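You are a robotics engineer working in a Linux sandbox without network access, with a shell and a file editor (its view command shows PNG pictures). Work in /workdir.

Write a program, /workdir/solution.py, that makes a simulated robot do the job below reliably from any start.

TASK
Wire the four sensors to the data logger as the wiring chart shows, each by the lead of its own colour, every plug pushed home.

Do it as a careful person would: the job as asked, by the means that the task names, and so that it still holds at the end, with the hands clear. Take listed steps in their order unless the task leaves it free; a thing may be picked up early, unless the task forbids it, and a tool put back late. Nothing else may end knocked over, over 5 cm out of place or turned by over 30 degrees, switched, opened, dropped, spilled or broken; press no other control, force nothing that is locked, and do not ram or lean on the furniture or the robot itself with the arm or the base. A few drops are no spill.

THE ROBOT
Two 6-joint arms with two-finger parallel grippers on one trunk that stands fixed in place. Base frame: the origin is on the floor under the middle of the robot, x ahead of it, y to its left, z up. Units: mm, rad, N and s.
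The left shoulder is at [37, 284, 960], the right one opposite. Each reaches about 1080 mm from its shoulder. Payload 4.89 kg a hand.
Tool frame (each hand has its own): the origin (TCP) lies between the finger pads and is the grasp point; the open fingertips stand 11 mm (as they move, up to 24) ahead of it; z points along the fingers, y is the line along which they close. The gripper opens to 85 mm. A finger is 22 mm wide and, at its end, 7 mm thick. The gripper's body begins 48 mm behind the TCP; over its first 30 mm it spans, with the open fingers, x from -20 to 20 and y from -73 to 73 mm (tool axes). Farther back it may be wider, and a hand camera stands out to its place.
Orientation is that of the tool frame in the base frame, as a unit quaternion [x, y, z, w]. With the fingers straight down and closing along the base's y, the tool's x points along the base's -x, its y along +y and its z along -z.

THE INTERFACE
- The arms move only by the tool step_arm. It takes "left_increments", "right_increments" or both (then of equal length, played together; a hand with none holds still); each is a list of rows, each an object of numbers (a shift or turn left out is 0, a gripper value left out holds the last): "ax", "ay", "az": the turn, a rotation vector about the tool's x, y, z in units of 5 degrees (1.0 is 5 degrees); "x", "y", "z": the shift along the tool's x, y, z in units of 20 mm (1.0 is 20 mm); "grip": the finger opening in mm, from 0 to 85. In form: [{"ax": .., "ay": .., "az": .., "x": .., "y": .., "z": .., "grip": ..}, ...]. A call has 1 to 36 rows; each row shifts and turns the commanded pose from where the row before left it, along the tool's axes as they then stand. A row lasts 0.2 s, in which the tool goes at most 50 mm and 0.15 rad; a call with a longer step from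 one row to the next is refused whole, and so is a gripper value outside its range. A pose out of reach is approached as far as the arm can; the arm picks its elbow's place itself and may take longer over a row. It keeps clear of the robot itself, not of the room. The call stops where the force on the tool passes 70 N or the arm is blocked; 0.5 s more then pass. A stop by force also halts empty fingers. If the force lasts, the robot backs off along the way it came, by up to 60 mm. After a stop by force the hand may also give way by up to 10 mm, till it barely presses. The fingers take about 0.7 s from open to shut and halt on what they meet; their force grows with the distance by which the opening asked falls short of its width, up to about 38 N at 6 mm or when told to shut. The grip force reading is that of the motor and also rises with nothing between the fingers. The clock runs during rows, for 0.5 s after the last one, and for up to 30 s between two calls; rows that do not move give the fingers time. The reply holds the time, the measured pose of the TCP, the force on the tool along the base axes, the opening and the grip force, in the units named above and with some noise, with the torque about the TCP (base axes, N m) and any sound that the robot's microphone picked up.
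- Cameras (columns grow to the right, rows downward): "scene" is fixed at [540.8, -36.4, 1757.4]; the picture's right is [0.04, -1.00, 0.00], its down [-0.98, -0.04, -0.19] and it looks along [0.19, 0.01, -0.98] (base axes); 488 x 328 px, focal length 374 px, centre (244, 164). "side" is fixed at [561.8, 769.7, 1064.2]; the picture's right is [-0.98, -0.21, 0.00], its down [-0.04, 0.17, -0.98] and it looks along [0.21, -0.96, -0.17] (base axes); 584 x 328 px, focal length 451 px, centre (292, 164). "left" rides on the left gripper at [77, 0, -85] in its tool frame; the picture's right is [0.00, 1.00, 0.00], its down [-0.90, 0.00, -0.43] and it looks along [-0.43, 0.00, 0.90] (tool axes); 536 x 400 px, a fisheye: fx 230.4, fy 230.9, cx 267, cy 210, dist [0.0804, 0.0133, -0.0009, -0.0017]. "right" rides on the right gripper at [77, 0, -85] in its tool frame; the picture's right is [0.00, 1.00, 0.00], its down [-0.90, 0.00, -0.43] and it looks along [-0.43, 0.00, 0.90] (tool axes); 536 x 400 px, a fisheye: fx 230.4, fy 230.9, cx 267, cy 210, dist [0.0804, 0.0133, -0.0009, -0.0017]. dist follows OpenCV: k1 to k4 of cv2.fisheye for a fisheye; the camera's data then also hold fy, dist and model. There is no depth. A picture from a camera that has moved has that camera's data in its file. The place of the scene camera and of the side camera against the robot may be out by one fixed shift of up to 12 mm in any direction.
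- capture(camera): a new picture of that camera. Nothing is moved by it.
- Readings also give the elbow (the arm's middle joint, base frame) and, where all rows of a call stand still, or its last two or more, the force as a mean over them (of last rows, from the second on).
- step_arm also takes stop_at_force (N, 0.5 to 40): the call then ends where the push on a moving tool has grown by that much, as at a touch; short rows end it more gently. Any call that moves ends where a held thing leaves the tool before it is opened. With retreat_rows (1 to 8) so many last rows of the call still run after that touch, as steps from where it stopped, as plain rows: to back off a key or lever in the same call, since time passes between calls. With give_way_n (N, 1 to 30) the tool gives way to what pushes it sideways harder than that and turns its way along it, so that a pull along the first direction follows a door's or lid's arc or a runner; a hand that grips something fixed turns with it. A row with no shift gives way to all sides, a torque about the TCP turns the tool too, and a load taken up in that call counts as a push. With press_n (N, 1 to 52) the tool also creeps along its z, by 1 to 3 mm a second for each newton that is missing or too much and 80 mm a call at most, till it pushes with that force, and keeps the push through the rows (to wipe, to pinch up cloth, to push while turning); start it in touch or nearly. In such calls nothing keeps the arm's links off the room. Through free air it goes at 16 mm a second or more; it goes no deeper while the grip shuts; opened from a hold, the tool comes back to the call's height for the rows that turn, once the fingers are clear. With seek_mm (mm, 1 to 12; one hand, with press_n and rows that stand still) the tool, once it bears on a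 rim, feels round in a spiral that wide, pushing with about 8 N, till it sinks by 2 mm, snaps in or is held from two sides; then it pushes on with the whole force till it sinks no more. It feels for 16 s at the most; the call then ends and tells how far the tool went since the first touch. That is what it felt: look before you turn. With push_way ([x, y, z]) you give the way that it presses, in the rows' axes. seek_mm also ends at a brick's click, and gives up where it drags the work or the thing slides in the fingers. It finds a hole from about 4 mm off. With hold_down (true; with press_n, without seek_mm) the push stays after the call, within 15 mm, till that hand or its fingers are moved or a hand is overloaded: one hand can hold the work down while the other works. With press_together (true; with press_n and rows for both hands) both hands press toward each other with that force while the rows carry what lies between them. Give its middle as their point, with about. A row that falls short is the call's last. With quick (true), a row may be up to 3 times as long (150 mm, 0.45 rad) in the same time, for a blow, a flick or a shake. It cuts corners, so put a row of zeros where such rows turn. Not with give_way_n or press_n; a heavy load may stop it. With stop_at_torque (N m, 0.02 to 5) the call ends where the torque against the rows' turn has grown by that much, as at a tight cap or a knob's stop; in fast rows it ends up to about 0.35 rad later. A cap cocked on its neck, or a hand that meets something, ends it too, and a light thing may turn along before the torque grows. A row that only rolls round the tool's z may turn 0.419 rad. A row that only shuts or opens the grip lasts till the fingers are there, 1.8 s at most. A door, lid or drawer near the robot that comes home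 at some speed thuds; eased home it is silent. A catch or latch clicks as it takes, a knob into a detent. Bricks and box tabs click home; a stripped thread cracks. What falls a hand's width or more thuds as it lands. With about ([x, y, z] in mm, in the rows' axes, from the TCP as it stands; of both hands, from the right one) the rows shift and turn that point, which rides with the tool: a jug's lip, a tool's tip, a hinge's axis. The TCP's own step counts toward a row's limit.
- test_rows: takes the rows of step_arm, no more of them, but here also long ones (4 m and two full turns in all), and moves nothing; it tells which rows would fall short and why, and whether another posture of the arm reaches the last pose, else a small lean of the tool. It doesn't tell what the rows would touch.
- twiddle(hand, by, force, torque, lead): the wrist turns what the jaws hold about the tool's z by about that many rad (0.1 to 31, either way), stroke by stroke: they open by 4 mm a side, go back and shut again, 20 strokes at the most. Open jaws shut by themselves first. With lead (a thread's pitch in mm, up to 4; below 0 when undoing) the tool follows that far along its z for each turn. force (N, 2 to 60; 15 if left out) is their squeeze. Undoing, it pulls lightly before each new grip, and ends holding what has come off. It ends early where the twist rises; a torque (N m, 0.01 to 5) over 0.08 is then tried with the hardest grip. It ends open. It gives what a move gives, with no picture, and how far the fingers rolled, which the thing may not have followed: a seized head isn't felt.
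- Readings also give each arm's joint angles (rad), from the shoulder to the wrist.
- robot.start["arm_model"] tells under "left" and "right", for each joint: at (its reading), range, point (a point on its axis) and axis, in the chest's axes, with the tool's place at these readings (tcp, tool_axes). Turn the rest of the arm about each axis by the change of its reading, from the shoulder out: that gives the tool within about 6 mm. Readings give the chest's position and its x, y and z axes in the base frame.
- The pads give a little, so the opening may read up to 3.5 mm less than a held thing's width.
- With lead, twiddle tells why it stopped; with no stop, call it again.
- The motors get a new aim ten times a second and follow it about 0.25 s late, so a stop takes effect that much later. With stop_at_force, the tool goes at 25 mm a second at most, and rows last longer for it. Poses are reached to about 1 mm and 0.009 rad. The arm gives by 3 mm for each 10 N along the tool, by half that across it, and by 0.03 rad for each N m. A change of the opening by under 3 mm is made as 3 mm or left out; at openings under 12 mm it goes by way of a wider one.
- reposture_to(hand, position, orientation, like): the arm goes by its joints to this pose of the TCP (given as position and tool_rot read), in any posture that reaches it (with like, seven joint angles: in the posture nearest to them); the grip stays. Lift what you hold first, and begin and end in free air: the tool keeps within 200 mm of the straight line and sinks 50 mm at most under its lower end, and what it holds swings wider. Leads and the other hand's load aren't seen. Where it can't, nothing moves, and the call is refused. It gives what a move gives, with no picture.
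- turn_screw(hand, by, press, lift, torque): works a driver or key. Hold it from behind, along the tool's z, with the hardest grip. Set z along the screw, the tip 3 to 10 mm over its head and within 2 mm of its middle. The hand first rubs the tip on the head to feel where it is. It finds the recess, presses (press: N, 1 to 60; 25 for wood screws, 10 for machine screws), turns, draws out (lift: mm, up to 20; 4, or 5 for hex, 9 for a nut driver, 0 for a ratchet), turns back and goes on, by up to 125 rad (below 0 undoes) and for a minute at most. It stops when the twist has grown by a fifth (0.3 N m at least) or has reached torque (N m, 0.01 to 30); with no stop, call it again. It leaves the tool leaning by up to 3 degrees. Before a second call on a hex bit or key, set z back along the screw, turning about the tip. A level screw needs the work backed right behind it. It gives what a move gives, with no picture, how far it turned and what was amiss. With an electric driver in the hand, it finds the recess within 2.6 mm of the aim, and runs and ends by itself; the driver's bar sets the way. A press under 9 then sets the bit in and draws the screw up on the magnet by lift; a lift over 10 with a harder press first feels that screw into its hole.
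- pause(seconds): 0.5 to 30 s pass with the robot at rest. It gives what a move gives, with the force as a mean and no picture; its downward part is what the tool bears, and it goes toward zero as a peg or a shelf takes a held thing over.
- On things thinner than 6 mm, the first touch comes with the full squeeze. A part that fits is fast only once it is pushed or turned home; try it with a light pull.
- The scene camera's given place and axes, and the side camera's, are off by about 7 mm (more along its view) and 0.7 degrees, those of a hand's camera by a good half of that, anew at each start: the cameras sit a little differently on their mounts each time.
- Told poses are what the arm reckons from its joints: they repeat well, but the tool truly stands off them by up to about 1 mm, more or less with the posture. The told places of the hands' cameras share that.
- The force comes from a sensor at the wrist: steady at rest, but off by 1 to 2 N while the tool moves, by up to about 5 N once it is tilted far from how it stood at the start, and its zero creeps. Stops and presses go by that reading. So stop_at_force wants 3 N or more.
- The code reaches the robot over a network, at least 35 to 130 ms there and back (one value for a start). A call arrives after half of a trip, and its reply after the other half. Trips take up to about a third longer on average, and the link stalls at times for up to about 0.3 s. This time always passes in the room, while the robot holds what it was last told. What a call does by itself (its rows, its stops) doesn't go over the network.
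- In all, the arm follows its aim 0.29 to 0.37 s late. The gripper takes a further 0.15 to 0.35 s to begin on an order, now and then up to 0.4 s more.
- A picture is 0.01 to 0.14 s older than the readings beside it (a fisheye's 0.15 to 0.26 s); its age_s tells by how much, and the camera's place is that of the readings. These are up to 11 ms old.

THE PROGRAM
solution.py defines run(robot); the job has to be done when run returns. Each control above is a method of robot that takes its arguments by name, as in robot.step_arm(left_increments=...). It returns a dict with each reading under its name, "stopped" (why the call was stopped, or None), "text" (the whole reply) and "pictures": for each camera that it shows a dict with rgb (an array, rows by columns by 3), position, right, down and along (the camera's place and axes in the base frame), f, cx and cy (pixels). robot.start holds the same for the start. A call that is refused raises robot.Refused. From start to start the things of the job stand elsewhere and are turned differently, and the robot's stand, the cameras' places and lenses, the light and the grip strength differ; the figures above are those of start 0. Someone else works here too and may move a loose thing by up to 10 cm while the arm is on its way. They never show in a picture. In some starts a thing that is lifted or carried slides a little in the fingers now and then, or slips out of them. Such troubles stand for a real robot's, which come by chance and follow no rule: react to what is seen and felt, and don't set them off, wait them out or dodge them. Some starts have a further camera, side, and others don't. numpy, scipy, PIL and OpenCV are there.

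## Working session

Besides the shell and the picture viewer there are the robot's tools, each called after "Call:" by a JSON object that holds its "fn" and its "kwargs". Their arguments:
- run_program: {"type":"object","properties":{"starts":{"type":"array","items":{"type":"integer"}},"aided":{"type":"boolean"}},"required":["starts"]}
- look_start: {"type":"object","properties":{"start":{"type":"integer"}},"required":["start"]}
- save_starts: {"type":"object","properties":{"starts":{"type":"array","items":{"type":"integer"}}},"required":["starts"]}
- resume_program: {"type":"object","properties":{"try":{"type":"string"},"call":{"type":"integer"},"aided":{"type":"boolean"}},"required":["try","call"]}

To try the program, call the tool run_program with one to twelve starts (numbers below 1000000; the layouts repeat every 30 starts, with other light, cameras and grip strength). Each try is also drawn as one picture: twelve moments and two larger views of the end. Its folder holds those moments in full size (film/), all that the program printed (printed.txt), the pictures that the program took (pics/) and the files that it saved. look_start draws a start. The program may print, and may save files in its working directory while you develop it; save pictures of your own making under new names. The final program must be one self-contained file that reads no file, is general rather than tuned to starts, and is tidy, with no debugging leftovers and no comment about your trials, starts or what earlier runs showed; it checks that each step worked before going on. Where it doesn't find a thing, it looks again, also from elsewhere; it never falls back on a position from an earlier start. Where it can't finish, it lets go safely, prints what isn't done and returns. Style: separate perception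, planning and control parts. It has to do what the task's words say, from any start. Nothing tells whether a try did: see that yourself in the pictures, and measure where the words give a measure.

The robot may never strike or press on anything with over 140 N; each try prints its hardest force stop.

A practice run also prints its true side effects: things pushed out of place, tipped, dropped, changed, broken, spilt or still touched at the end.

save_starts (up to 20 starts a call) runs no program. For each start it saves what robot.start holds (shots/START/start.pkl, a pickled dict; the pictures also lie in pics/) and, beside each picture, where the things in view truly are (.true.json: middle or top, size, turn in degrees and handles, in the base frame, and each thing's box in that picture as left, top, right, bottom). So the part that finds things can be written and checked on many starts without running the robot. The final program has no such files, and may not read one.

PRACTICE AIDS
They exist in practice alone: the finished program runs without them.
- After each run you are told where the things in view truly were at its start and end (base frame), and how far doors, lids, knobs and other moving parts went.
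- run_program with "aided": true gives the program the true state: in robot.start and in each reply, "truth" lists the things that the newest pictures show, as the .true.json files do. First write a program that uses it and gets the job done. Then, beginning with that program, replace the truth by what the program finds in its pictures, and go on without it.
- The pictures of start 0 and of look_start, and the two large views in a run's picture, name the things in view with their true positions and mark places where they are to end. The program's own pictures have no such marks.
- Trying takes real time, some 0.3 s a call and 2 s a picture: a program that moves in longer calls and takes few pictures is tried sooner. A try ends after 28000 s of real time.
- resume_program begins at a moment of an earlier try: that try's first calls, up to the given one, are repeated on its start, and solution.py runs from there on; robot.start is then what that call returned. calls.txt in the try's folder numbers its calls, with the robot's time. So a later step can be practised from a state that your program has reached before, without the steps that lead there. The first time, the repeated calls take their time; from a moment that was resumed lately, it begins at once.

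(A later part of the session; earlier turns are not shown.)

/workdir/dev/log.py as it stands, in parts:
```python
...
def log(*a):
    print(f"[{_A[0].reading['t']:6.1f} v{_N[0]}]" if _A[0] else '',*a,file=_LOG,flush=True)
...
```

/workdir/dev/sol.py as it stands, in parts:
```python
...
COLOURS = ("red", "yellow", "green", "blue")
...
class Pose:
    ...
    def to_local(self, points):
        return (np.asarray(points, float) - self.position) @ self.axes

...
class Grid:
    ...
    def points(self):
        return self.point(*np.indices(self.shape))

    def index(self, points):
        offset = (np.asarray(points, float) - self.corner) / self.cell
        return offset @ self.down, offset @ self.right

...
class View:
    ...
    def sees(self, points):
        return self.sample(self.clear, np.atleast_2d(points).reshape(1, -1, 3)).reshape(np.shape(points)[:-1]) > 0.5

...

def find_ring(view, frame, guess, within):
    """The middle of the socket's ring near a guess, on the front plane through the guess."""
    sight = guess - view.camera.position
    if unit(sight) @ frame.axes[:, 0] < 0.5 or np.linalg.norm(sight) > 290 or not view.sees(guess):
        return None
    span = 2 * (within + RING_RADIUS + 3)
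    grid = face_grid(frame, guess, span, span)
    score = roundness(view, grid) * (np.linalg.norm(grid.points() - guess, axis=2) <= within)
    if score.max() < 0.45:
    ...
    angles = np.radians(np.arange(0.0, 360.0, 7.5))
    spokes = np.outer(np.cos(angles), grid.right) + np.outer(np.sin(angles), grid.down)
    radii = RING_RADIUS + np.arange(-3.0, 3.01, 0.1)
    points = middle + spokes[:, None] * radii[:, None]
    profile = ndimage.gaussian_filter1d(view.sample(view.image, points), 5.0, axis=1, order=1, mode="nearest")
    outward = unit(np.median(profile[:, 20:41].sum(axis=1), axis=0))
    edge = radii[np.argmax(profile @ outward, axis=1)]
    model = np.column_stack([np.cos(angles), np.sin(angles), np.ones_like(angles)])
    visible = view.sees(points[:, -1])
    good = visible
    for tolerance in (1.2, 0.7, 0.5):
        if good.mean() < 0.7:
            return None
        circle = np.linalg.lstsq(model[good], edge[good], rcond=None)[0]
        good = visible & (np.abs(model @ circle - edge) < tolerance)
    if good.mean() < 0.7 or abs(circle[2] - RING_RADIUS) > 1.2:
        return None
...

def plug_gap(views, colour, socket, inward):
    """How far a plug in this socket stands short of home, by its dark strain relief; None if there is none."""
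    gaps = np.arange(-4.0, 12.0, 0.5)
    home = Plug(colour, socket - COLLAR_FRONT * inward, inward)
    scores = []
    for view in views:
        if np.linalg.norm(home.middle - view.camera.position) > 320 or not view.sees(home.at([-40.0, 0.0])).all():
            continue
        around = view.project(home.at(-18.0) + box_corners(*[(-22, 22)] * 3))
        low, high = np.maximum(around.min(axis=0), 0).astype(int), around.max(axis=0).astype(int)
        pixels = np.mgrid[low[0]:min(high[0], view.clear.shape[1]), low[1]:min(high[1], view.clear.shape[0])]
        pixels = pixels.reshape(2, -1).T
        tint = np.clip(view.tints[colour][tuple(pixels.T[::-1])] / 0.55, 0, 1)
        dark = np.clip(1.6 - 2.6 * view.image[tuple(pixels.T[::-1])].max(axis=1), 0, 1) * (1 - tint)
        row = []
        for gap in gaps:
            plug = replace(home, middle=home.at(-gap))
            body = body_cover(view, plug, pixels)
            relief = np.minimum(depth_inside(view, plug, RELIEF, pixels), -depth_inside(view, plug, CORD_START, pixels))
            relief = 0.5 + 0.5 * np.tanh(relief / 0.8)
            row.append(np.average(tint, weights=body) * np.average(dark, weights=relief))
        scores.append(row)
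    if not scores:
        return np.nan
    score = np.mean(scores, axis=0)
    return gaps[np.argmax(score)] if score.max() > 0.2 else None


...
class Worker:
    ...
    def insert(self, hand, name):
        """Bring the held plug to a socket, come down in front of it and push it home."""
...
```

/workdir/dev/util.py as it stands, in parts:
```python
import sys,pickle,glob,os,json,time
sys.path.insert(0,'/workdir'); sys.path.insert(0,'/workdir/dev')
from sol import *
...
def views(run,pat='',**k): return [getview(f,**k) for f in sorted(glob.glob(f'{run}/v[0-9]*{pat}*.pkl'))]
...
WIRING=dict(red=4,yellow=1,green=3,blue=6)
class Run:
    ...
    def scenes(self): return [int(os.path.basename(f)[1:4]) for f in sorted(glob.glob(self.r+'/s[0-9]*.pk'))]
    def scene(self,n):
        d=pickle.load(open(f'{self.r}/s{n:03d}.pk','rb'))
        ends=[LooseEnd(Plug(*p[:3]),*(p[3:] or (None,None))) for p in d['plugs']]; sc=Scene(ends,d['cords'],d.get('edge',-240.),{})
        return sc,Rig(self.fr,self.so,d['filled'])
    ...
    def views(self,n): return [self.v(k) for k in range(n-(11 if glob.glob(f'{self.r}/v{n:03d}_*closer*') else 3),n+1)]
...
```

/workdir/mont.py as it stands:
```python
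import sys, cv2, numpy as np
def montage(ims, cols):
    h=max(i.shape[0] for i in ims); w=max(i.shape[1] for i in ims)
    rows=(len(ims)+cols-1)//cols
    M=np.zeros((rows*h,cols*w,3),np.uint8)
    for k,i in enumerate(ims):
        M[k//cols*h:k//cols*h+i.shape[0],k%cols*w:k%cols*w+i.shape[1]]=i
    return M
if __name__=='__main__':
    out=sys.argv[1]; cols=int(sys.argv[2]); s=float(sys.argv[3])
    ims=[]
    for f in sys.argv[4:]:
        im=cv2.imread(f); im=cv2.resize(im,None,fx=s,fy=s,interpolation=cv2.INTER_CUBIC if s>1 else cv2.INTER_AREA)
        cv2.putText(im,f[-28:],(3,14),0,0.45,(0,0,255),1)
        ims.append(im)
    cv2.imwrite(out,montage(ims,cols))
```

View /workdir/v/a.png

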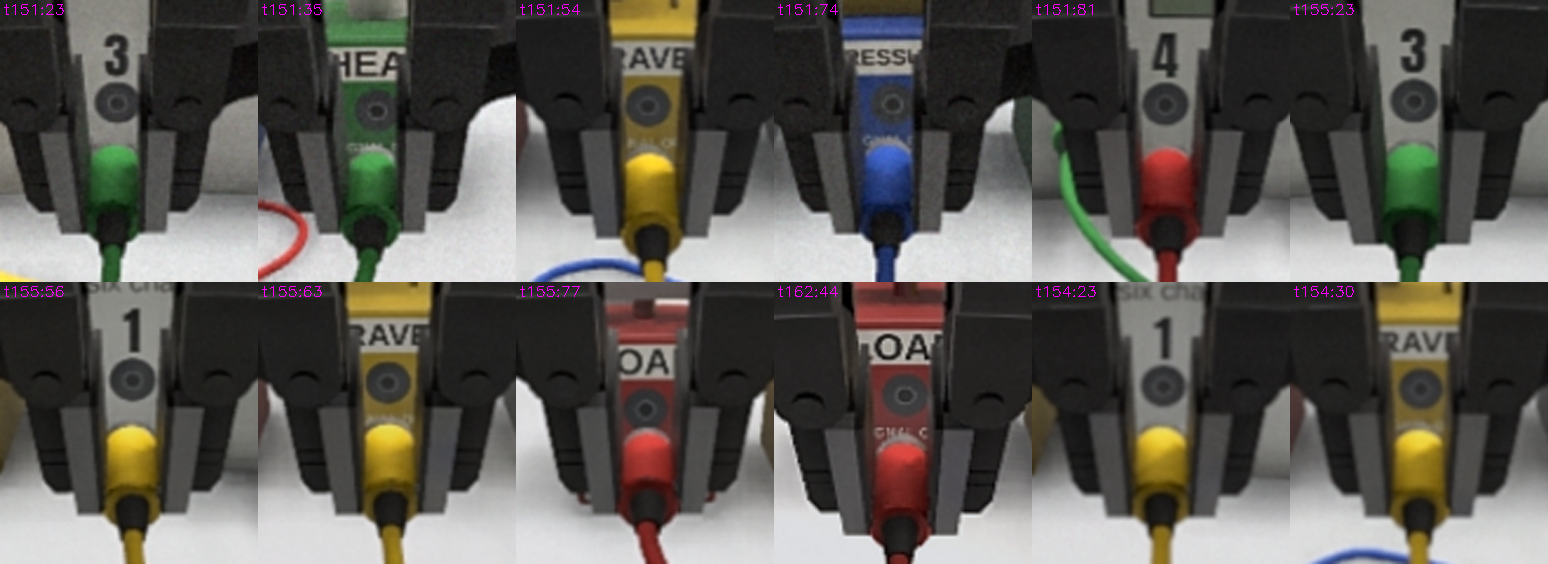

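```bash
cd /workdir; cat > dev/pushes.py <<'EOF'
import sys,re,glob,numpy as np
np.set_printoptions(precision=1,suppress=True,linewidth=200)
def arr(s): return np.array([float(x) for x in s.replace(',',' ').split()])
for name in sys.argv[2:]:
  for r in sorted(glob.glob(f'/workdir/runs/*{name}')):
    rows=[]; cur=None; e=None; raised=0
    for l in open(r+'/log.txt'):
        l=re.sub(r' +',' ',l.rstrip()); m=re.match(r'\[ ?([\d.]+) (v\d+)\] ?(.*)',l)
        if not m: continue
        t,v,s=m.groups(); s=s.strip(); B=re.findall(r'\[([-\d. ,]+)\]',s)
        if s.startswith('ACTION'): act=s[s.index("('")+2]+' '+s[s.index(')')+2:].split()[0]
        if s.startswith('close_in'): raised=float(s.split()[-1])
        if s.startswith('picked'): p=np.radians(float(s.split('p')[-1])); M=np.array([[-np.cos(p),0,np.sin(p)],[0,1,0],[-np.sin(p),0,-np.cos(p)]])
        if s.startswith('in hand'): e=np.r_[M@(arr(B[0])-arr(B[2])),M@(arr(B[1])-arr(B[2]))] if len(B)>2 else np.r_[0,0,0,M@(arr(B[1])-arr(B[0]))]
        if s.startswith('ring'): ring=arr(B[0])[1:] if B else np.array([np.nan]*2)
        if s.startswith('push to'): goal=arr(B[0]); cur=[]
        if s.startswith("step") and cur is not None and ("'feel_hole'" in s or "'press'" in s): cur.append((arr(B[0])-goal,arr(B[2]),float(re.search(r"(?:press_n|force)': ([\d.]+)",s).group(1)) if '_n' in s or 'force\'' in s else 0,'snap' in s))
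        if cur and (s.startswith('scene') or s.startswith('TROUBLE')):
            x=[c[0][0] for c in cur]; 
            rows.append(np.r_[raised,e,ring,x[0],x[2]-x[1] if len(x)>2 else np.nan,x[-1],cur[-1][2],cur[-1][1][1:]])
            if sys.argv[1]=='all' or sys.argv[1]=='bad' and (s.startswith('TROUBLE') or len(cur)>6): print(' ',v,act,'prior',e[:3],'est',e[3:],'ring',ring,'x',np.array(x),'N',cur[-1][2],'F',cur[-1][1],'' if any(c[3] for c in cur) else 'NO SNAP')
            cur=None
    if rows:
        R=np.array(rows); m=np.nanmean(R,0); sd=np.nanstd(R,0)
        print(r[14:],f'raised {m[0]:.1f} prior',m[1:4],'est',m[4:7],'sd',sd[4:7],'ring',m[7:9],'first %.1f adv %.1f(min %.1f) last %.1f N max %.0f'%(m[9],m[10],np.nanmin(R[:,10]),m[11],R[:,12].max()),'Fyz',m[13:],sd[13:])
EOF
python3 dev/pushes.py sum '011_*'; python3 dev/pushes.py all '011_start151' '011_start166'
```

```text
011_start151 raised -0.7 prior [ 0.5  0.  -0.6] est [ 2.1 -0.  -0.5] sd [1.1 0.6 0.5] ring [-0.3 -0.1] first -6.0 adv 1.8(min 1.0) last 2.2 N max 30 Fyz [1.8 3.5] [1.6 1. ]
011_start152 raised -0.7 prior [ 0.3  0.8 -0.8] est [ 2.1  0.8 -0.8] sd [0.6 0.2 0.6] ring [ 0.4 -0.5] first -4.2 adv 1.5(min 0.7) last 1.8 N max 30 Fyz [-1.3  2.7] [2.3 1.2]
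011_start154 raised -0.7 prior [ 1.2 -0.4 -0.1] est [ 2.5  0.4 -0.2] sd [1.1 0.4 1. ] ring [0.1 0.1] first -4.2 adv 1.5(min 0.9) last 2.0 N max 30 Fyz [-2.5  1.8] [4.1 1. ]
011_start155 raised -0.3 prior [-0.1  0.3 -0.2] est [ 1.   0.6 -0.2] sd [1.1 0.8 0.7] ring [0.9 0.1] first -7.3 adv 2.2(min 0.7) last 1.0 N max 30 Fyz [-1.7  2.5] [2.  1.1]
011_start162 raised -0.5 prior [ 0.1  0.  -0.3] est [ 1.3  0.5 -0.3] sd [0.4 0.3 0.3] ring [-0.2  0.1] first -5.3 adv 1.4(min 0.8) last 1.2 N max 30 Fyz [-1.4  2.5] [1.4 0.9]
011_start166 raised -0.7 prior [ 0.5 -0.1 -0.4] est [ 2.5 -0.1 -0.3] sd [1.  0.6 0.4] ring [-0.6  0. ] first -5.7 adv 1.8(min 0.4) last 1.5 N max 30 Fyz [1.1 2.7] [2.  1.3]
  v27 r 3 prior [ 0.1  0.7 -1. ] est [ 2.1  0.9 -1.1] ring [nan nan] x [-6.3 -6.4 -4.4 -0.3] N 22.0 F [-13.8   0.4   3. ] 
  v39 r green prior [0.3 0.  0.5] est [-0.1  0.2  0.5] ring [nan nan] x [-5.7 -5.6 -4.6 -1.5  1.5] N 30.0 F [-30.1  -0.2   5.4] 
  v46 l 1 prior [-0.4 -0.6 -0.7] est [ 2.2 -1.1 -0.6] ring [-0.5  0.1] x [-5.9 -5.2 -3.8 -1.6  4.5] N 30.0 F [-22.9   5.    2.3] 
  v58 l yellow prior [ 1.3 -0.4 -0.2] est [ 2.7 -0.7 -0.2] ring [nan nan] x [-5.5 -5.2 -3.8 -1.9  3.3] N 30.0 F [-24.5   1.4   2.7] 
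  v71 r 6 prior [-0.8 -0.1 -1. ] est [ 2.2  0.3 -1. ] ring [ 0.6 -0.3] x [-5.9 -6.  -4.3 -2.4  2.5] N 30.0 F [-24.9   0.8   2.5] 
  v78 r blue prior [-0.6  0.3 -0. ] est [ 1.   0.6 -0.1] ring [nan nan] x [-6.6 -6.5 -5.2 -3.5  1.1] N 30.0 F [-26.1   1.1   3.9] 
  v85 l 4 prior [ 2.6  0.5 -1.1] est [ 4.   0.1 -1. ] ring [nan nan] x [-7.3 -3.9 -1.2  2.9] N 22.0 F [-19.5   3.6   3.8] 
  v92 l red prior [ 1.1 -0.1 -1. ] est [ 2.9 -0.5 -0.9] ring [-1.1  0. ] x [-4.6 -3.5 -0.9  2.2] N 22.0 F [-21.3   2.3   4.2] 
011_start151 raised -0.7 prior [ 0.5  0.  -0.6] est [ 2.1 -0.  -0.5] sd [1.1 0.6 0.5] ring [-0.3 -0.1] first -6.0 adv 1.8(min 1.0) last 2.2 N max 30 Fyz [1.8 3.5] [1.6 1. ]
  v27 l 1 prior [ 0.9  0.1 -0.3] est [ 2.6 -0.1 -0.3] ring [-0.8 -0.1] x [-5.4 -5.3 -3.4 -2.3  3.1] N 30.0 F [-26.9   4.1   1.2] 
  v34 l yellow prior [-0.3 -0.4 -0.7] est [ 2.5 -0.7 -0.7] ring [-0.7 -0.1] x [-4.9 -4.2 -3.8 -0.6  2.4] N 30.0 F [-28.    3.1   2.8] 
  v41 r green prior [ 0.9  0.  -0.8] est [ 3.5  0.2 -0.8] ring [0.4 0.6] x [-3.7 -3.1 -2.   2.1] N 22.0 F [-13.   -2.4   1.4] 
  v48 l 3 prior [ 1.6  0.2 -0.6] est [ 4.4 -0.1 -0.6] ring [nan nan] x [-6.4 -3.8 -0.1  2.8] N 22.0 F [-22.    2.9   1.7] 
  v55 l 4 prior [-0.  -0.5  0.3] est [ 1.2 -0.7  0.4] ring [nan nan] x [-6.3 -6.  -4.7  0.4] N 22.0 F [-15.9   1.2   3.2] 
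  v62 l red prior [-0.7 -0.9 -0.5] est [ 1.4 -1.  -0.4] ring [-1.2 -0.3] x [-3.8 -3.6 -0.7] N 14.0 F [-8.8 -0.7  2.5] 
  v77 r 6 prior [-0.2  0.3  0.2] est [1.3 0.7 0.3] ring [nan nan] x [-9.3 -7.  -5.  -0.1] N 22.0 F [-14.2   0.9   3.6] 
  v88 r blue prior [ 1.6  0.4 -0.6] est [ 2.8  0.6 -0.6] ring [nan nan] x [-5.7 -5.  -4.1 -1.   1.9] N 30.0 F [-29.7   0.    5.4] 
011_start166 raised -0.7 prior [ 0.5 -0.1 -0.4] est [ 2.5 -0.1 -0.3] sd [1.  0.6 0.4] ring [-0.6  0. ] first -5.7 adv 1.8(min 0.4) last 1.5 N max 30 Fyz [1.1 2.7] [2.  1.3]
```

```bash
cd /workdir; cat > /tmp/t.py <<'EOF'
import sys; sys.path.insert(0,'/workdir/dev')
from util import *
import sol,inspect
src=inspect.getsource(sol.plug_gap).replace("    score = np.mean(scores, axis=0)\n","    return np.array(scores)\n").replace('def plug_gap','def pg')
exec(src,sol.__dict__)
out=[]
for r in ('011_start152','011_start154','011_start166','011_start155'):
    R=Run(r)
    for n in R.scenes()[:11]:
        sc,rig=R.scene(n); vs=R.views(n)
        for c in COLOURS:
            for name in (WIRING[c],c):
                s=sol.pg(vs,c,rig.sockets[name],rig.inward)
                out.append((r,n,name,name in rig.filled,s))
pickle.dump(out,open('/tmp/gaps.pk','wb'))
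for filled in (True,False):
  for sens in (True,False):
    for many in (False,True):
      S=[s for r,n,name,f,s in out if f==filled and isinstance(name,str)==sens and (len(s)>4)==many]
      if S: print(filled,'sensor' if sens else 'channel',many,len(S),'views',np.percentile([len(s) for s in S],[0,50,100]),*[f"{k} {np.percentile([fn(s,axis=0).max() for s in S],[0,5,50,95,100])}" for k,fn in (('mean',np.mean),('min',np.min))])
EOF
python3 /tmp/t.py
cat > /tmp/t2.py <<'EOF'
import sys; sys.path.insert(0,'/workdir/dev')
from util import *
import sol,inspect
src=inspect.getsource(sol.find_ring).replace("view.sees(points[:, -1])","view.sees(points[:, 30])").replace('def find_ring','def fr2').replace('0.7:','0.6:')
exec(src,sol.__dict__)
for r in sorted(glob.glob('/workdir/runs/011*')):
    R=Run(r); o=[]
    for f in sorted(glob.glob(r+'/v*sight_socket*')):
        v=R.v(int(os.path.basename(f)[1:4])); s=min(R.so.values(),key=lambda s:abs(R.fr.to_local(s)[1]-R.fr.to_local(v.tool.position)[1]))
        a,b=find_ring(v,R.fr,s,4.),sol.fr2(v,R.fr,s,4.)
        o.append(v.hand[0]+('-' if a is None else '+')+('None' if b is None else '(%.1f %.1f)'%tuple((b-s)[1:])))
    print(*o)
EOF
python3 /tmp/t2.py
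```

```text
True sensor False 66 views [1. 2. 3.] mean [0.31 0.35 0.49 0.57 0.58] min [0.24 0.26 0.45 0.57 0.58]
True channel False 66 views [2. 2. 2.] mean [0.33 0.34 0.42 0.5  0.51] min [0.26 0.28 0.39 0.48 0.5 ]
True channel True 12 views [5. 5. 6.] mean [0.37 0.39 0.45 0.55 0.55] min [0.31 0.31 0.39 0.5  0.5 ]
False sensor False 102 views [1. 2. 3.] mean [0.02 0.03 0.06 0.24 0.33] min [0.   0.   0.04 0.13 0.26]
False channel False 70 views [2. 2. 2.] mean [0.   0.   0.   0.02 0.03] min [0.   0.   0.   0.02 0.02]
False channel True 20 views [5. 5. 6.] mean [0.   0.   0.01 0.06 0.06] min [0.   0.   0.   0.01 0.01]
r-(0.7 -0.3) r-(0.1 -0.1) l+(-0.6 0.1) l-(-0.8 0.4) r+(0.7 -0.3) r-(0.7 -0.1) l-(-0.7 0.3) l+(-1.1 0.0)
l-(-0.2 0.4) l-(0.1 0.8) r+(0.3 -0.5) r+(0.5 -0.4)
l+(-0.2 -0.4) l+(0.0 -0.7) r+(0.3 0.4) l+(0.1 -0.7) r+(-0.1 0.6) r+(0.3 0.6) r+(0.2 0.4) r+(0.2 0.6)
r-(0.6 -0.2) r+(0.9 0.4) r+(0.9 0.1) r+(1.0 -0.1) l-(-0.6 0.4) l-(-0.9 -0.4) r+(0.8 -0.1) l-(-0.7 -0.1)
l+(0.1 0.1) l+(0.1 0.2) r+(-0.4 0.2) l-(0.7 0.1) r+(-0.2 0.1) r-(-0.3 -0.2) r+(-0.1 -0.0) r-(-0.1 0.0)
l+(-1.0 -0.1) l+(-0.9 -0.1) r+(0.4 0.6) l-(-0.9 -0.3) l-(-0.9 -0.1) l+(-1.4 -0.3) r-(0.7 0.1) r-(0.8 0.5)
```

```bash
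cd /workdir; ls; wc -l src/*; cat src/00_head.py; cat src/90_job.py
```

```text
build.py
dev
mont.py
pics
runs
shots
solution.py
src
start0
v
   37 src/00_head.py
  125 src/10_geometry.py
   80 src/20_view.py
  176 src/30_equipment.py
   68 src/40_chart.py
  193 src/45_leads.py
  169 src/47_cords.py
  103 src/50_space.py
   99 src/60_actions.py
  331 src/65_planner.py
   81 src/70_arms.py
   95 src/75_inspect.py
  265 src/80_worker.py
   81 src/90_job.py
 1903 total
"""Wire four sensors to a data logger as its wiring chart shows.

The two hand cameras find the equipment, calibrate themselves on its sockets and
read the chart. Then the leads are wired one plug at a time: look, choose a
grasp, pick the plug up, push it home and check it. A plug that lies badly is
first moved to a better place, by its body or by its cord.

Parts: geometry, perception, planning, control, the job. Units are mm, N and
degrees.
"""
import itertools
from contextlib import suppress
from dataclasses import dataclass, replace
from functools import lru_cache

import cv2
import numpy as np
from scipy import ndimage, optimize, spatial
from scipy.spatial.transform import Rotation

HANDS = ("left", "right")
SIDE = {"left": 1.0, "right": -1.0}
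COLOURS = ("red", "yellow", "green", "blue")
UP = np.array([0.0, 0.0, 1.0])

# The plug, along its axis from its middle toward the pin.
PLUG_REAR, BODY_REAR, BODY_FRONT, COLLAR_FRONT, PIN_TIP = -25.0, -14.0, 11.0, 15.0, 25.0
PLUG_RADIUS, CORD_RADIUS, CORD_LENGTH = 7.0, 2.0, 400.0

# Its parts, as the place and the radius of each of their rims.
BODY = ((BODY_REAR, 6.6), (BODY_FRONT - 0.5, 6.6))
COLLAR = ((BODY_FRONT - 0.5, 6.5), (COLLAR_FRONT, 6.5))
RELIEF = ((PLUG_REAR, 3.6), (BODY_REAR - 1.5, 3.9))
CORD_START = ((PLUG_REAR - 12.0, 2.2), (PLUG_REAR, 2.2))

# The equipment, and how far to either side of its middle the bench belongs to this job.
CHANNELS, CHANNEL_PITCH, RING_RADIUS, SOCKET_HEIGHT, WORK_ASIDE = 6, 34.0, 8.75, 45.0, 385.0


# =============================================================================
# The job
# =============================================================================

MOST_ACTIONS, MOST_BLANK_LOOKS, LOOSE_GAP = 24, 4, 5.0


def account(rig, wiring, views):
    """The scene in these views, and for each socket of the wiring how far a plug in it stands short of home."""
    sockets = {name: colour for colour in COLOURS for name in (wiring[colour], colour)}
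    gaps = {name: plug_gap(views, colour, rig.sockets[name], rig.inward) for name, colour in sockets.items()}
    standing = {name: rig.plug_in(name, sockets[name], np.nan_to_num(gap)) for name, gap in gaps.items()
                if gap is not None and (name in rig.filled or np.isfinite(gap))}
    scene = read_bench(views, rig.frame, list(standing.values()))
    gone = [name for name in rig.filled if name not in standing or gaps[name] > LOOSE_GAP]
    unseated = {name: plug for name, plug in standing.items() if name in gone or name not in rig.filled}
    return replace(scene, unseated=unseated), gone


def survey(worker, wiring):
    """Look over the bench, more closely if a plug is not where it should be; update which sockets are filled."""
    rig = worker.rig
    views = worker.look_over()
    scene, gone = account(rig, wiring, views)
    counts = [len(scene.ends_of(colour)) + list(rig.filled.values()).count(colour) for colour in COLOURS]
    if gone or scene.unseated or set(counts) != {2}:
        scene, gone = account(rig, wiring, views + worker.look_closer())
    for name in gone:
        del rig.filled[name]
    return scene


def wire_all(worker, wiring):
    """Look and act in turn until all plugs are seen to be home or nothing more can be done."""
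    rig, random = worker.rig, np.random.default_rng(0)
    tried, blank_looks = [], 0
    for _ in range(MOST_ACTIONS):
        action, filled = None, len(rig.filled)
        try:
            scene = survey(worker, wiring)
            if len(rig.filled) == 2 * len(COLOURS):
                return
            filled = len(rig.filled)
            planner = Planner(rig, scene, wiring, tried, random)
            action = planner.next_action()
            if action is None:
                raise Trouble("no way was found to take the remaining plugs")
            worker.perform(action, planner)
            tried.append((action, True))
        except Trouble:
            if action is not None:
                tried.append((action, False))
            elif (blank_looks := blank_looks + 1) > MOST_BLANK_LOOKS:
                raise
        if len(rig.filled) > filled:
            tried, blank_looks = [], 0
    survey(worker, wiring)


def run(robot):
    arms = Arms(robot)
    try:
        frame, places = find_equipment(arms)
        rig = measure_sockets(arms, frame, places)
        wiring = read_wiring(arms, rig.frame)
    except Trouble as trouble:
        print(f"Nothing is wired: {trouble}.")
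        return
    worker = Worker(arms, rig)
    try:
        wire_all(worker, wiring)
    except Trouble as trouble:
        print(f"Stopped: {trouble}.")
    for hand in HANDS:
        with suppress(Trouble):
            worker.park(hand)
    undone = [f"the {colour} lead is not in " + ("its sensor" if name == colour else f"channel {name}")
              for colour in COLOURS for name in (wiring[colour], colour) if name not in rig.filled]
    print("Not done: " + "; ".join(undone) + "." if undone else "All four sensors are wired.")
```

```bash
cd /workdir; cat src/60_actions.py src/65_planner.py
```

```text
# =============================================================================
# Planning: grasps and the poses that follow from them
# =============================================================================

PAD_HALF, FINGER_THICKNESS, ON_BODY = 11.0, 7.0, -3.0
HOVER, RELEASE_OPENING, READY_GAP, READY_RISE, PIN_CLEAR = 45.0, 22.0, 75.0, 17.0, 16.0

# A lead that is held up by one plug: the height at which it swings free, and how far behind the other plug hangs.
FREE_HEIGHT, LANDED_HEIGHT, TRAIL = 460.0, 320.0, 78.0


@dataclass(frozen=True)
class Grasp:
    """How a hand takes a lying plug: `turn` is its heading against the plug's, `along` the place of its pads."""
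    hand: str
    pitch: float
    roll: float = 0.0
    turn: float = 0.0
    opening: float = RELEASE_OPENING
    along: float = ON_BODY

    def pose(self, plug, bench):
        """The open hand round the plug, with its lowest corner on the bench."""
        heading, roll = heading_of(plug.axis) + self.turn, np.radians(self.roll)
        axes, centre = tool_axes(heading, self.pitch, self.roll), plug.at(self.along)
        depth = (centre[2] - bench - (self.opening / 2 + FINGER_THICKNESS) * abs(np.sin(roll))) / np.cos(roll)
        edge = (centre - PAD_HALF * np.cos(np.radians(self.pitch)) * level(heading)
                + depth * (np.sin(roll) * level(heading + 90.0) - np.cos(roll) * UP))
        return Pose(edge - axes @ [PAD_HALF, 0.0, fingertip(self.opening)], axes)

    def holds(self, plug, pose):
        """The plug in the tool frame once the pads, shut at this pose, have turned it straight."""
        centre, axis = pose.to_local(plug.at(self.along)) * (1, 0, 1), unit(plug.axis @ pose.axes * (1, 0, 1))
        return Plug(plug.colour, centre - self.along * axis, axis)

    def usual_hold(self):
        lying = Plug("", PLUG_RADIUS * UP, AHEAD)
        return self.holds(lying, self.pose(lying, 0.0))


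@dataclass(frozen=True)
class Action:
    """One use of a hand; the target is a socket's name or the place to lay what is taken.

    wire: push a plug into a socket. With `aloft`, first lift its whole lead off the bench and carry the plug there.
    reseat: push home a plug that stands in its socket.
    move, clear: lay a plug elsewhere, to get at it or to keep it from being covered.
    pull, haul: take a piece of cord, given as a plug, and drag or lift it.
    """
    kind: str
    plug: Plug
    grasp: Grasp
    target: object
    aloft: Plug = None


def holding_pose(held, goal, roll=0.0):
    """The pose of a hand that holds a plug so as to bring it to the goal, rolled about the plug."""
    pitch = np.degrees(np.arctan2(held.axis[2], -held.axis[0]))
    heading = heading_of(goal.axis)
    if abs(pitch) > 90.0:
        pitch, heading = wrap(pitch + 180.0), heading + 180.0
    axes = tool_axes(heading, pitch, roll)
    return Pose(goal.middle - axes @ held.middle, axes)


def backed_off(pose, distance):
    return pose.shifted(-distance * pose.axes[:, 2])


def ready_offset(rig, name):
    """From a socket to where the held plug is looked at: never in front of a sensor of its own colour."""
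    aside = -48.0 * np.sign(rig.frame.to_local(rig.sockets[name])[1]) if name in COLOURS else 0.0
    return rig.frame.axes @ (-READY_GAP, aside, READY_RISE)


def plan_insertion(rig, hand, held, name):
    """The cost of pushing a held plug into a socket and the pose at its end, or None."""
    best = None
    for roll in (0.0, 8.0, -8.0, 16.0, -16.0, 24.0, -24.0, 32.0, -32.0):
        cost = abs(roll) / 12.0
        if best is not None and cost >= best[0]:
            break
        pose = holding_pose(held, rig.plug_in(name, held.colour), roll)
        spare = min(spare_reach(hand, pose.shifted(5.0 * rig.inward)), spare_reach(hand, backed_off(pose, HOVER)))
        room = min(rig.room(backed_off(pose, back), RELEASE_OPENING, but=name) for back in (0, 15)) if spare > 0 else 0
        cost += max(0.0, 30.0 - spare) / 20.0 + max(0.0, 6.0 - room) / 3.0
        if room > 2.0 and (best is None or cost < best[0]):
            best = (cost, pose)
    return best


def plan_lift(hand, start, goal):
    """Waypoints that draw a lead up as straight as the arm can, take it across and set its lower plug down."""
    upright = start.shifted((goal.position[2] - start.position[2]) * UP)
    top = next((pose for pose in [upright] + poses_between(upright, goal, 25.0) if spare_reach(hand, pose) > 10.0), goal)
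    return [backed_off(start, HOVER), top, goal, goal.shifted((LANDED_HEIGHT - FREE_HEIGHT) * UP)]


# =============================================================================
# Planning: what to do next
# =============================================================================

PITCHES = (10.0, 15.0, 20.0, 25.0, 30.0)
TURNS_AND_OPENINGS = ((0.0, 20.0), (0.0, 27.0), (12.0, 25.0), (-12.0, 25.0), (24.0, 31.0), (-24.0, 31.0))
CLEAN, MOST_CLEARING = 3.0, 2


def cheapest(options):
    """Of options that are (cost, thing) or None, the cheapest; None if there is none."""
    return min(filter(None, options), key=lambda option: option[0], default=None)


def hanging_outline(rig, names):
    """The part of the bench, in its frame, over which a lead between two sockets comes to hang."""
    first, second = (rig.frame.to_local(rig.sockets[name])[1] for name in names)
    sag = np.sqrt(max((CORD_LENGTH / 2 - 30.0) ** 2 - ((first - second) / 2) ** 2 - SOCKET_HEIGHT ** 2, 0.0))
    return np.float32([(0, first), (-55, first), (-55 - sag, (first + second) / 2), (-55, second), (0, second)])


def curl(end):
    """1 if the lead bends round to the left of this plug, -1 if to its right."""
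    steps = np.diff(end.course[::3], axis=0)
    return 1.0 if np.cross(steps[:-1], steps[1:])[:, 2].sum() < 0 else -1.0


def trailed(end, step, shift):
    """Where a plug comes to lie if it follows its cord while that is pulled at one step of its course."""
    path = np.vstack([end.course[:step + 1], end.course[step] + shift])
    lengths = np.append(0.0, np.cumsum(np.linalg.norm(np.diff(path, axis=0), axis=1)))
    front, rear = (np.array([np.interp(np.linalg.norm(shift) + back, lengths, path[:, k]) for k in range(3)])
                   for back in (0.0, 40.0))
    axis = level(heading_of(front - rear))
    return Plug(end.plug.colour, np.append(front[:2], end.plug.middle[2]) - 5.0 * axis, axis)


class Planner:
    """Chooses the next action from one look at the bench and from what was tried since the last plug went home.

    `tried` lists those actions, each with whether it worked. The more went wrong, the more chance has a say.
    """

    def __init__(self, rig, scene, wiring, tried, random):
        self.rig, self.scene, self.tried, self.random = rig, scene, tried, random
        self.frame, self.bench = rig.frame, rig.frame.position[2]
        self.leads = {colour: (wiring[colour], colour) for colour in COLOURS}
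        self.open = {colour: [name for name in names if name not in rig.filled] for colour, names in self.leads.items()}
        self.outlines = {colour: hanging_outline(rig, names) for colour, names in self.leads.items()}
        self.traces = {colour: np.unique(np.round(points[:, :2] / 4.0), axis=0) * 4.0
                       for colour, points in scene.cords.items()}
        self.insertions = {}

    def next_action(self):
        """Finish a lead that is half wired, else begin the one that is least in the way of the others."""
        if option := cheapest(self._reseat(name, plug) for name, plug in self.scene.unseated.items()):
            return option[1]
        options = []
        for colour in sorted((colour for colour in COLOURS if self.open[colour]), key=self._delay):
            if options and cheapest(options)[0] < self._delay(colour):
                break
            if option := self._advance(colour):
                options.append((option[0] + self._delay(colour), option[1]))
        if not options:
            return None
        action = cheapest(options)[1]
        clearing = action.kind == "wire" and self._clear_way(action.plug.colour)
        return clearing[1] if clearing else action

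    def refuges(self, action, held, carried):
        """Where to lay what is in the hand after an action has failed: a free spot near by, or where it lay."""
        if action.kind not in ("wire", "move", "clear", "reseat"):
            return []
        found = self._first_fit(action.grasp.hand, held, self._spots(action.plug, carried, 0.0))
        return ([found[1]] if found else []) + ([] if action.kind == "reseat" else [action.plug])

    # ---- what has been tried

    def _chance(self):
        return 0.15 * min(len(self.tried), 8) * self.random.random()

    def _count(self, colour, *kinds):
        return sum(action.plug.colour == colour and action.kind in kinds for action, _ in self.tried)

    def _setbacks(self, kind, plug):
        """The actions of this kind that have failed on a plug or piece of cord at this place."""
        return [action for action, worked in self.tried if not worked and action.kind == kind
                and action.plug.colour == plug.colour and np.linalg.norm(action.plug.middle - plug.middle) < 15.0]

    # ---- places

    def _under(self, plug, colour):
        """Whether a plug lies where the lead of this colour is to hang."""
        return any(cv2.pointPolygonTest(self.outlines[colour], (float(depth), float(across)), True) > -20.0
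                   for depth, across, _ in self.frame.to_local(plug.at([-15.0, 10.0])))

    def _buried_by(self, colour):
        """The other leads that would have no free plug left once this one is wired."""
        return [other for other in COLOURS if other != colour and (ends := self.scene.ends_of(other))
                and all(self._under(end.plug, colour) or end.cover() > 0.7 for end in ends)
                and any(self._under(end.plug, colour) for end in ends)]

    def _delay(self, colour):
        """The cost of turning to this lead now."""
        covered = sum(self._under(end.plug, colour) for end in self.scene.ends if end.plug.colour != colour)
        return (6.0 * (len(self.open[colour]) - 1) + 2.5 * len(self._buried_by(colour)) + 0.7 * covered
                + 0.5 * self._count(colour, "wire", "move", "pull", "haul"))

    def _spot(self, colour, depth, across, heading):
        return Plug(colour, self.frame.to_base([depth, across, PLUG_RADIUS]), self.frame.axes @ level(heading))

    def _crowd(self, spot, moving, own=0.3):
        """How much cords and plugs would be in the way at a spot; `moving` are the plugs that will have left."""
        stretch = spot.at([-25.0, 15.0])[:, :2]
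        cords = sum((own if colour == spot.colour else 1.0) * (segment_distance(points, *stretch) < 26.0).sum()
                    for colour, points in self.traces.items())
        plugs = np.reshape([end.plug.at([-20.0, 0.0, 20.0]) for end in self.scene.ends
                            if not any(end.plug is plug for plug in moving)], (-1, 3))
        return min(cords / 5.0, 4.0) + 3.0 * (segment_distance(plugs[:, :2], *stretch) < 34.0).any()

    def _remoteness(self, spot):
        """How badly a spot lies for wiring: by the faces, by the edge, or turned out of a hand's reach."""
        depth, across, _ = self.frame.to_local(spot.middle)
        reached = abs(heading_of(spot.axis)) < MOST_HEADING - 15.0 and any(
            self._insertion(hand, pitch, name) is not None
            and spare_reach(hand, backed_off(Grasp(hand, pitch).pose(spot, self.bench), HOVER)) > 25.0
            for hand in HANDS for pitch in (20.0, 10.0) for name in self.open[spot.colour])
        return ((0.0 if reached else 3.0) + max(0.0, depth + 100.0) / 25.0 + max(0.0, abs(across) - 290.0) / 40.0
                + max(0.0, self.scene.edge + 70.0 - depth) / 25.0)

    def _spots(self, plug, start, least_way):
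        """Places where the plug could be laid, coming from `start`, as (cost, plug there), the cheapest first."""
        anchors = [self.rig.plug_in(name, colour) for name, colour in self.rig.filled.items() if colour == plug.colour]
        tail = anchors[0].at(-130.0) if anchors else start.at(-150.0)
        spots = []
        for place in itertools.product((-200, -175, -150, -125, -100), range(-270, 271, 30), range(-90, 91, 30)):
            spot = self._spot(plug.colour, *place)
            way = np.linalg.norm(spot.middle - start.middle)
            if way < least_way or any(np.linalg.norm(spot.middle - a.middle) > 0.8 * CORD_LENGTH for a in anchors):
                continue
            bend = abs(wrap(heading_of(spot.axis) - heading_of(spot.middle - tail)))
            trailing = self.frame.to_local(spot.at(-100.0 if anchors else -220.0))[0]
            spots.append((self._crowd(spot, [plug]) + self._remoteness(spot) + way / 150.0 + (bend / 70.0) ** 2
                          + max(0.0, self.scene.edge + 15.0 - trailing) / 25.0 + self._chance(), spot))
        return sorted(spots, key=lambda entry: entry[0])

    def _first_fit(self, hand, held, spots):
        """The first of the rated spots at which the hand can lay the held plug."""
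        for cost, spot in spots:
            pose = holding_pose(held, spot)
            if (abs(tool_angles(pose.axes)[0]) <= MOST_HEADING
                    and min(spare_reach(hand, pose), spare_reach(hand, pose.shifted(70.0 * UP))) > 5.0
                    and self.rig.room(pose, RELEASE_OPENING) > 8.0):
                return cost, spot
        return None

    def _landing(self, end, name, grasp):
        """The cost of setting down the other plug of a lifted lead, and where the held plug is for that."""
        colour, side, held = end.plug.colour, curl(end), grasp.usual_hold()
        socket, other = (self.frame.to_local(self.rig.sockets[n])[1]
                         for n in sorted(self.leads[colour], key=lambda n: n != name))
        moving, spots = [own.plug for own in self.scene.ends_of(colour)], []
        for depth, aside in itertools.product((-185, -170, -155, -140, -125, -110), range(120, 281, 20)):
            spot = self._spot(colour, depth, socket + side * aside, side * (aside / 3.0 + 15.0))
            around = [replace(spot, middle=spot.middle + 12.0 * level(way)) for way in (0.0, 120.0, 240.0)]
            spots.append((np.mean([self._crowd(near, moving, own=0.0) for near in around]) + self._remoteness(spot)
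                          + abs(aside - 180.0) / 150.0 + (0.0 if side * (other - socket) > 0 else 1.0), spot))
        for cost, spot in sorted(spots, key=lambda entry: entry[0]):
            for heading in (-35.0, -60.0, -10.0):
                axis = self.frame.axes @ level(side * heading)
                aloft = Plug(colour, spot.middle + TRAIL * axis + FREE_HEIGHT * UP, axis)
                if spare_reach(grasp.hand, holding_pose(held, aloft)) > 15.0:
                    return 0.7 * cost, aloft
        return None

    # ---- grasps

    def _grasps(self, kind, plug, grasps):
        """Those of the grasps that can be made, as (cost, grasp), the cheapest first."""
        along = np.arange(PLUG_REAR + 2, PIN_TIP, 3.0)
        others = [end.plug.at(along) for end in self.scene.ends if end.plug is not plug]
        radii = np.tile(np.where((along > BODY_REAR + 4) & (along < COLLAR_FRONT - 4), PLUG_RADIUS, 3.5), len(others))
        others = np.reshape(others, (-1, 3))
        cords = np.vstack([points[segment_distance(points, *plug.at([-65.0, 25.0])) > 8.0]
                           if colour == plug.colour else points for colour, points in self.scene.cords.items()])
        cords = cords[np.linalg.norm(cords - plug.middle, axis=1) < 90.0]
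        failed = [action.grasp for action in self._setbacks(kind, plug)]
        rated = []
        for grasp in grasps:
            pose = grasp.pose(plug, self.bench)
            spare = min(spare_reach(grasp.hand, pose), spare_reach(grasp.hand, backed_off(pose, HOVER)))
            if spare < 0 or abs(wrap(heading_of(plug.axis) + grasp.turn)) > MOST_HEADING:
                continue
            width = grasp.opening / 2 + FINGER_THICKNESS
            swept = ((-PAD_HALF, -width, -60.0), (PAD_HALF, width, fingertip(grasp.opening)))
            to_cords = box_distance(pose.to_local(cords), *swept)
            to_plugs = (box_distance(pose.to_local(others), *swept) - radii).min(initial=10.0)
            cost = (min(0.5 * (to_cords < -0.5).sum(), 6.0) + min(0.04 * (to_cords < 3.0).sum(), 0.6)
                    + 0.3 * max(0.0, 3.0 - to_plugs) + (4.0 if to_plugs < -2.0 else 0.0)
                    + abs(grasp.pitch - 20.0) / 25.0 + (0.6 if grasp.pitch > 25.0 else 0.0) + abs(grasp.roll) / 7.0
                    + abs((grasp.turn + 90) % 180 - 90) / 24.0 + (0.3 if grasp.opening < 24.0 else 0.0)
                    + max(0.0, 25.0 - spare) / 30.0 + 1.3 * len(failed) + failed.count(grasp) + self._chance())
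            rated.append((cost, grasp, pose))
        for cost, grasp, pose in sorted(rated, key=lambda entry: entry[0]):
            if min(self.rig.room(backed_off(pose, back), grasp.opening) for back in (0.0, 20.0, HOVER)) > 2.0:
                yield cost, grasp

    def _cord_grasps(self, kind, piece):
        """For each hand, its best grasp on a piece of cord."""
        for hand in HANDS:
            grasps = [Grasp(hand, 10.0, 0.0, turn, opening, 0.0) for turn in (0.0, 180.0) for opening in (17.0, 24.0)]
            yield from itertools.islice(self._grasps(kind, piece, grasps), 1)

    def _insertion(self, hand, pitch, name):
        """The cost of putting a plug, taken at this pitch, into a socket; None if that can't be done."""
        if (hand, pitch, name) not in self.insertions:
            found = plan_insertion(self.rig, hand, Grasp(hand, pitch).usual_hold(), name)
            failures = sum(action.kind in ("wire", "reseat") and (action.grasp.hand, action.target) == (hand, name)
                           for action, _ in self.tried)
            self.insertions[hand, pitch, name] = found and found[0] + 0.5 * failures
        return self.insertions[hand, pitch, name]

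    # ---- actions, each as (cost, action) or None

    def _advance(self, colour):
        """Wire a plug of this lead if that can be done cleanly, else make that possible."""
        ends = self.scene.ends_of(colour)[:len(self.open[colour])]
        if option := cheapest(self._wire(end, name, hand) for end in ends for name in self.open[colour] for hand in HANDS):
            return option
        options = [option for end in ends for option in (self._move("move", end), self._pull(end))]
        if not any(options):
            options = [self._haul(colour)]
        option = cheapest(options)
        return option and (CLEAN + option[0] / 2, option[1])

    def _wire(self, end, name, hand):
        plug, first = end.plug, len(self.open[end.plug.colour]) == 2
        cover = (1.5 if first else 5.0) * end.cover()
        limit = CLEAN + 0.7 * self._count(plug.colour, "move", "pull", "haul") - cover
        grasps = [Grasp(hand, pitch, roll, turn, opening) for pitch in PITCHES
                  if self._insertion(hand, pitch, name) is not None
                  for roll in (0.0, 6.0, -6.0) for turn, opening in TURNS_AND_OPENINGS]
        clean = itertools.takewhile(lambda option: option[0] < limit, self._grasps("wire", plug, grasps))
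        best = cheapest((cost + cover + self._insertion(hand, grasp.pitch, name), grasp)
                        for cost, grasp in itertools.islice(clean, 12))
        landing = best and (self._landing(end, name, best[1]) if first else (0.0, None))
        return landing and (best[0] + landing[0], Action("wire", plug, best[1], name, landing[1]))

    def _reseat(self, name, plug):
        return cheapest((cost, Action("reseat", plug, Grasp(hand, pitch), name)) for hand in HANDS
                        for pitch in (20.0, 10.0) if (cost := self._insertion(hand, pitch, name)) is not None)

    def _clear_way(self, colour):
        """Move a plug of a lead that this one would bury."""
        if sum(action.kind == "clear" for action, _ in self.tried) >= MOST_CLEARING:
            return None
        option = cheapest(self._move("clear", end, colour) for other in self._buried_by(colour)
                          for end in self.scene.ends_of(other))
        return option if option and option[0] < 2 * CLEAN else None

    def _move(self, kind, end, making_way_for=None):
        plug = end.plug
        spots = self._spots(plug, plug, 40.0)
        if making_way_for:
            coming = [colour for colour in COLOURS if colour != plug.colour and self.open[colour]]
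            spots = sorted(((cost + sum(self._under(spot, colour) for colour in coming), spot) for cost, spot in spots
                            if not self._under(spot, making_way_for)), key=lambda entry: entry[0])
        grasps = [Grasp(hand, pitch, roll, way + turn, opening)
                  for hand in HANDS for pitch in (10.0, 20.0, 30.0) for roll in (0.0, 9.0, -9.0)
                  for way in (0.0, 180.0) for turn, opening in TURNS_AND_OPENINGS]
        best, families = None, set()
        for cost, grasp in self._grasps(kind, plug, grasps):
            family = (grasp.hand, grasp.pitch, abs(grasp.turn) > 90.0)
            if not spots or best is not None and cost + spots[0][0] >= best[0]:
                break
            if family in families:
                continue
            families.add(family)
            found = self._first_fit(grasp.hand, grasp.holds(plug, grasp.pose(plug, self.bench)), spots)
            best = cheapest([best, found and (cost + found[0], Action(kind, plug, grasp, found[1]))])
        return best and (best[0] + 4.0 * end.cover(), best[1])

    def _piece(self, colour, point, direction):
        return Plug(colour, np.append(point[:2], self.bench + CORD_RADIUS), level(heading_of(direction)))

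    def _pull(self, end):
        """Draw a plug out by its cord, from under other cords or away from the faces."""
        plug, course, options = end.plug, end.course, []
        hanging = np.vstack([points[points[:, 2] > self.bench + 12.0, :2] for points in self.scene.cords.values()])
        for step in range(8, min(len(course) - 2, 44), 3):
            if course[step, 2] > self.bench + 8.0:
                continue
            piece = self._piece(plug.colour, course[step], course[step - 2] - course[step + 2])
            for cost, grasp in self._cord_grasps("pull", piece):
                pose = grasp.pose(piece, self.bench)
                for turn, distance in itertools.product((0, 35, -35, 70, -70), (60.0, 100.0, 140.0)):
                    shift = -distance * level(heading_of(piece.axis) + turn)
                    goal = replace(piece, middle=piece.middle + shift)
                    if (not self.scene.edge + 20.0 < self.frame.to_local(goal.middle)[0] < -70.0
                            or spare_reach(grasp.hand, pose.shifted(shift + HOVER * UP)) < 5.0):
                        continue
                    outcomes = (replace(plug, middle=plug.middle + shift), trailed(end, step, shift))
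                    in_the_way = (segment_distance(hanging, piece.middle[:2], goal.middle[:2]) < 22.0).sum()
                    options.append((cost + np.mean([self._crowd(spot, [plug]) + self._remoteness(spot) for spot in outcomes])
                                    + min(in_the_way / 10.0, 3.0) + 3.0 * end.cover(step) + step / 40.0
                                    + distance / 200.0 + abs(turn) / 150.0, Action("pull", piece, grasp, goal)))
        return cheapest(options)

    def _haul(self, colour):
        """Lift the part of a cord that lies farthest from its wired plug or nearest the edge toward the middle."""
        points, options = self.scene.cords[colour], []
        points = points[points[:, 2] < self.bench + 4.0]
        anchors = [self.rig.sockets[name] for name in self.leads[colour] if name in self.rig.filled]
        for point in points[::12]:
            near = points[np.linalg.norm(points - point, axis=1) < 11.0]
            depth, across, _ = self.frame.to_local(near.mean(axis=0))
            if len(near) < 10 or depth < self.scene.edge + 18.0:
                continue
            piece = self._piece(colour, near.mean(axis=0), np.linalg.svd(near - near.mean(axis=0))[2][0])
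            merit = min(depth - self.scene.edge, 80.0) / 40.0 - sum(np.linalg.norm(point - a) for a in anchors) / 100.0
            places = [self.frame.to_base([goal, across + aside, CORD_RADIUS])
                      for goal in (-90.0, -130.0, -170.0) for aside in (0.0, 50.0, -50.0, 100.0, -100.0)]
            spots = [replace(piece, middle=place) for place in places if np.linalg.norm(place - point) > 80.0
                     and all(np.linalg.norm(place - a) < np.linalg.norm(point - a) + 20.0 for a in anchors)]
            spots = sorted(((self._crowd(spot, []) + self._chance(), spot) for spot in spots), key=lambda e: e[0])
            for cost, grasp in self._cord_grasps("haul", piece):
                found = self._first_fit(grasp.hand, grasp.holds(piece, grasp.pose(piece, self.bench)), spots)
                options.append(found and (cost + merit + found[0], Action("haul", piece, grasp, found[1])))
        return cheapest(options)
```

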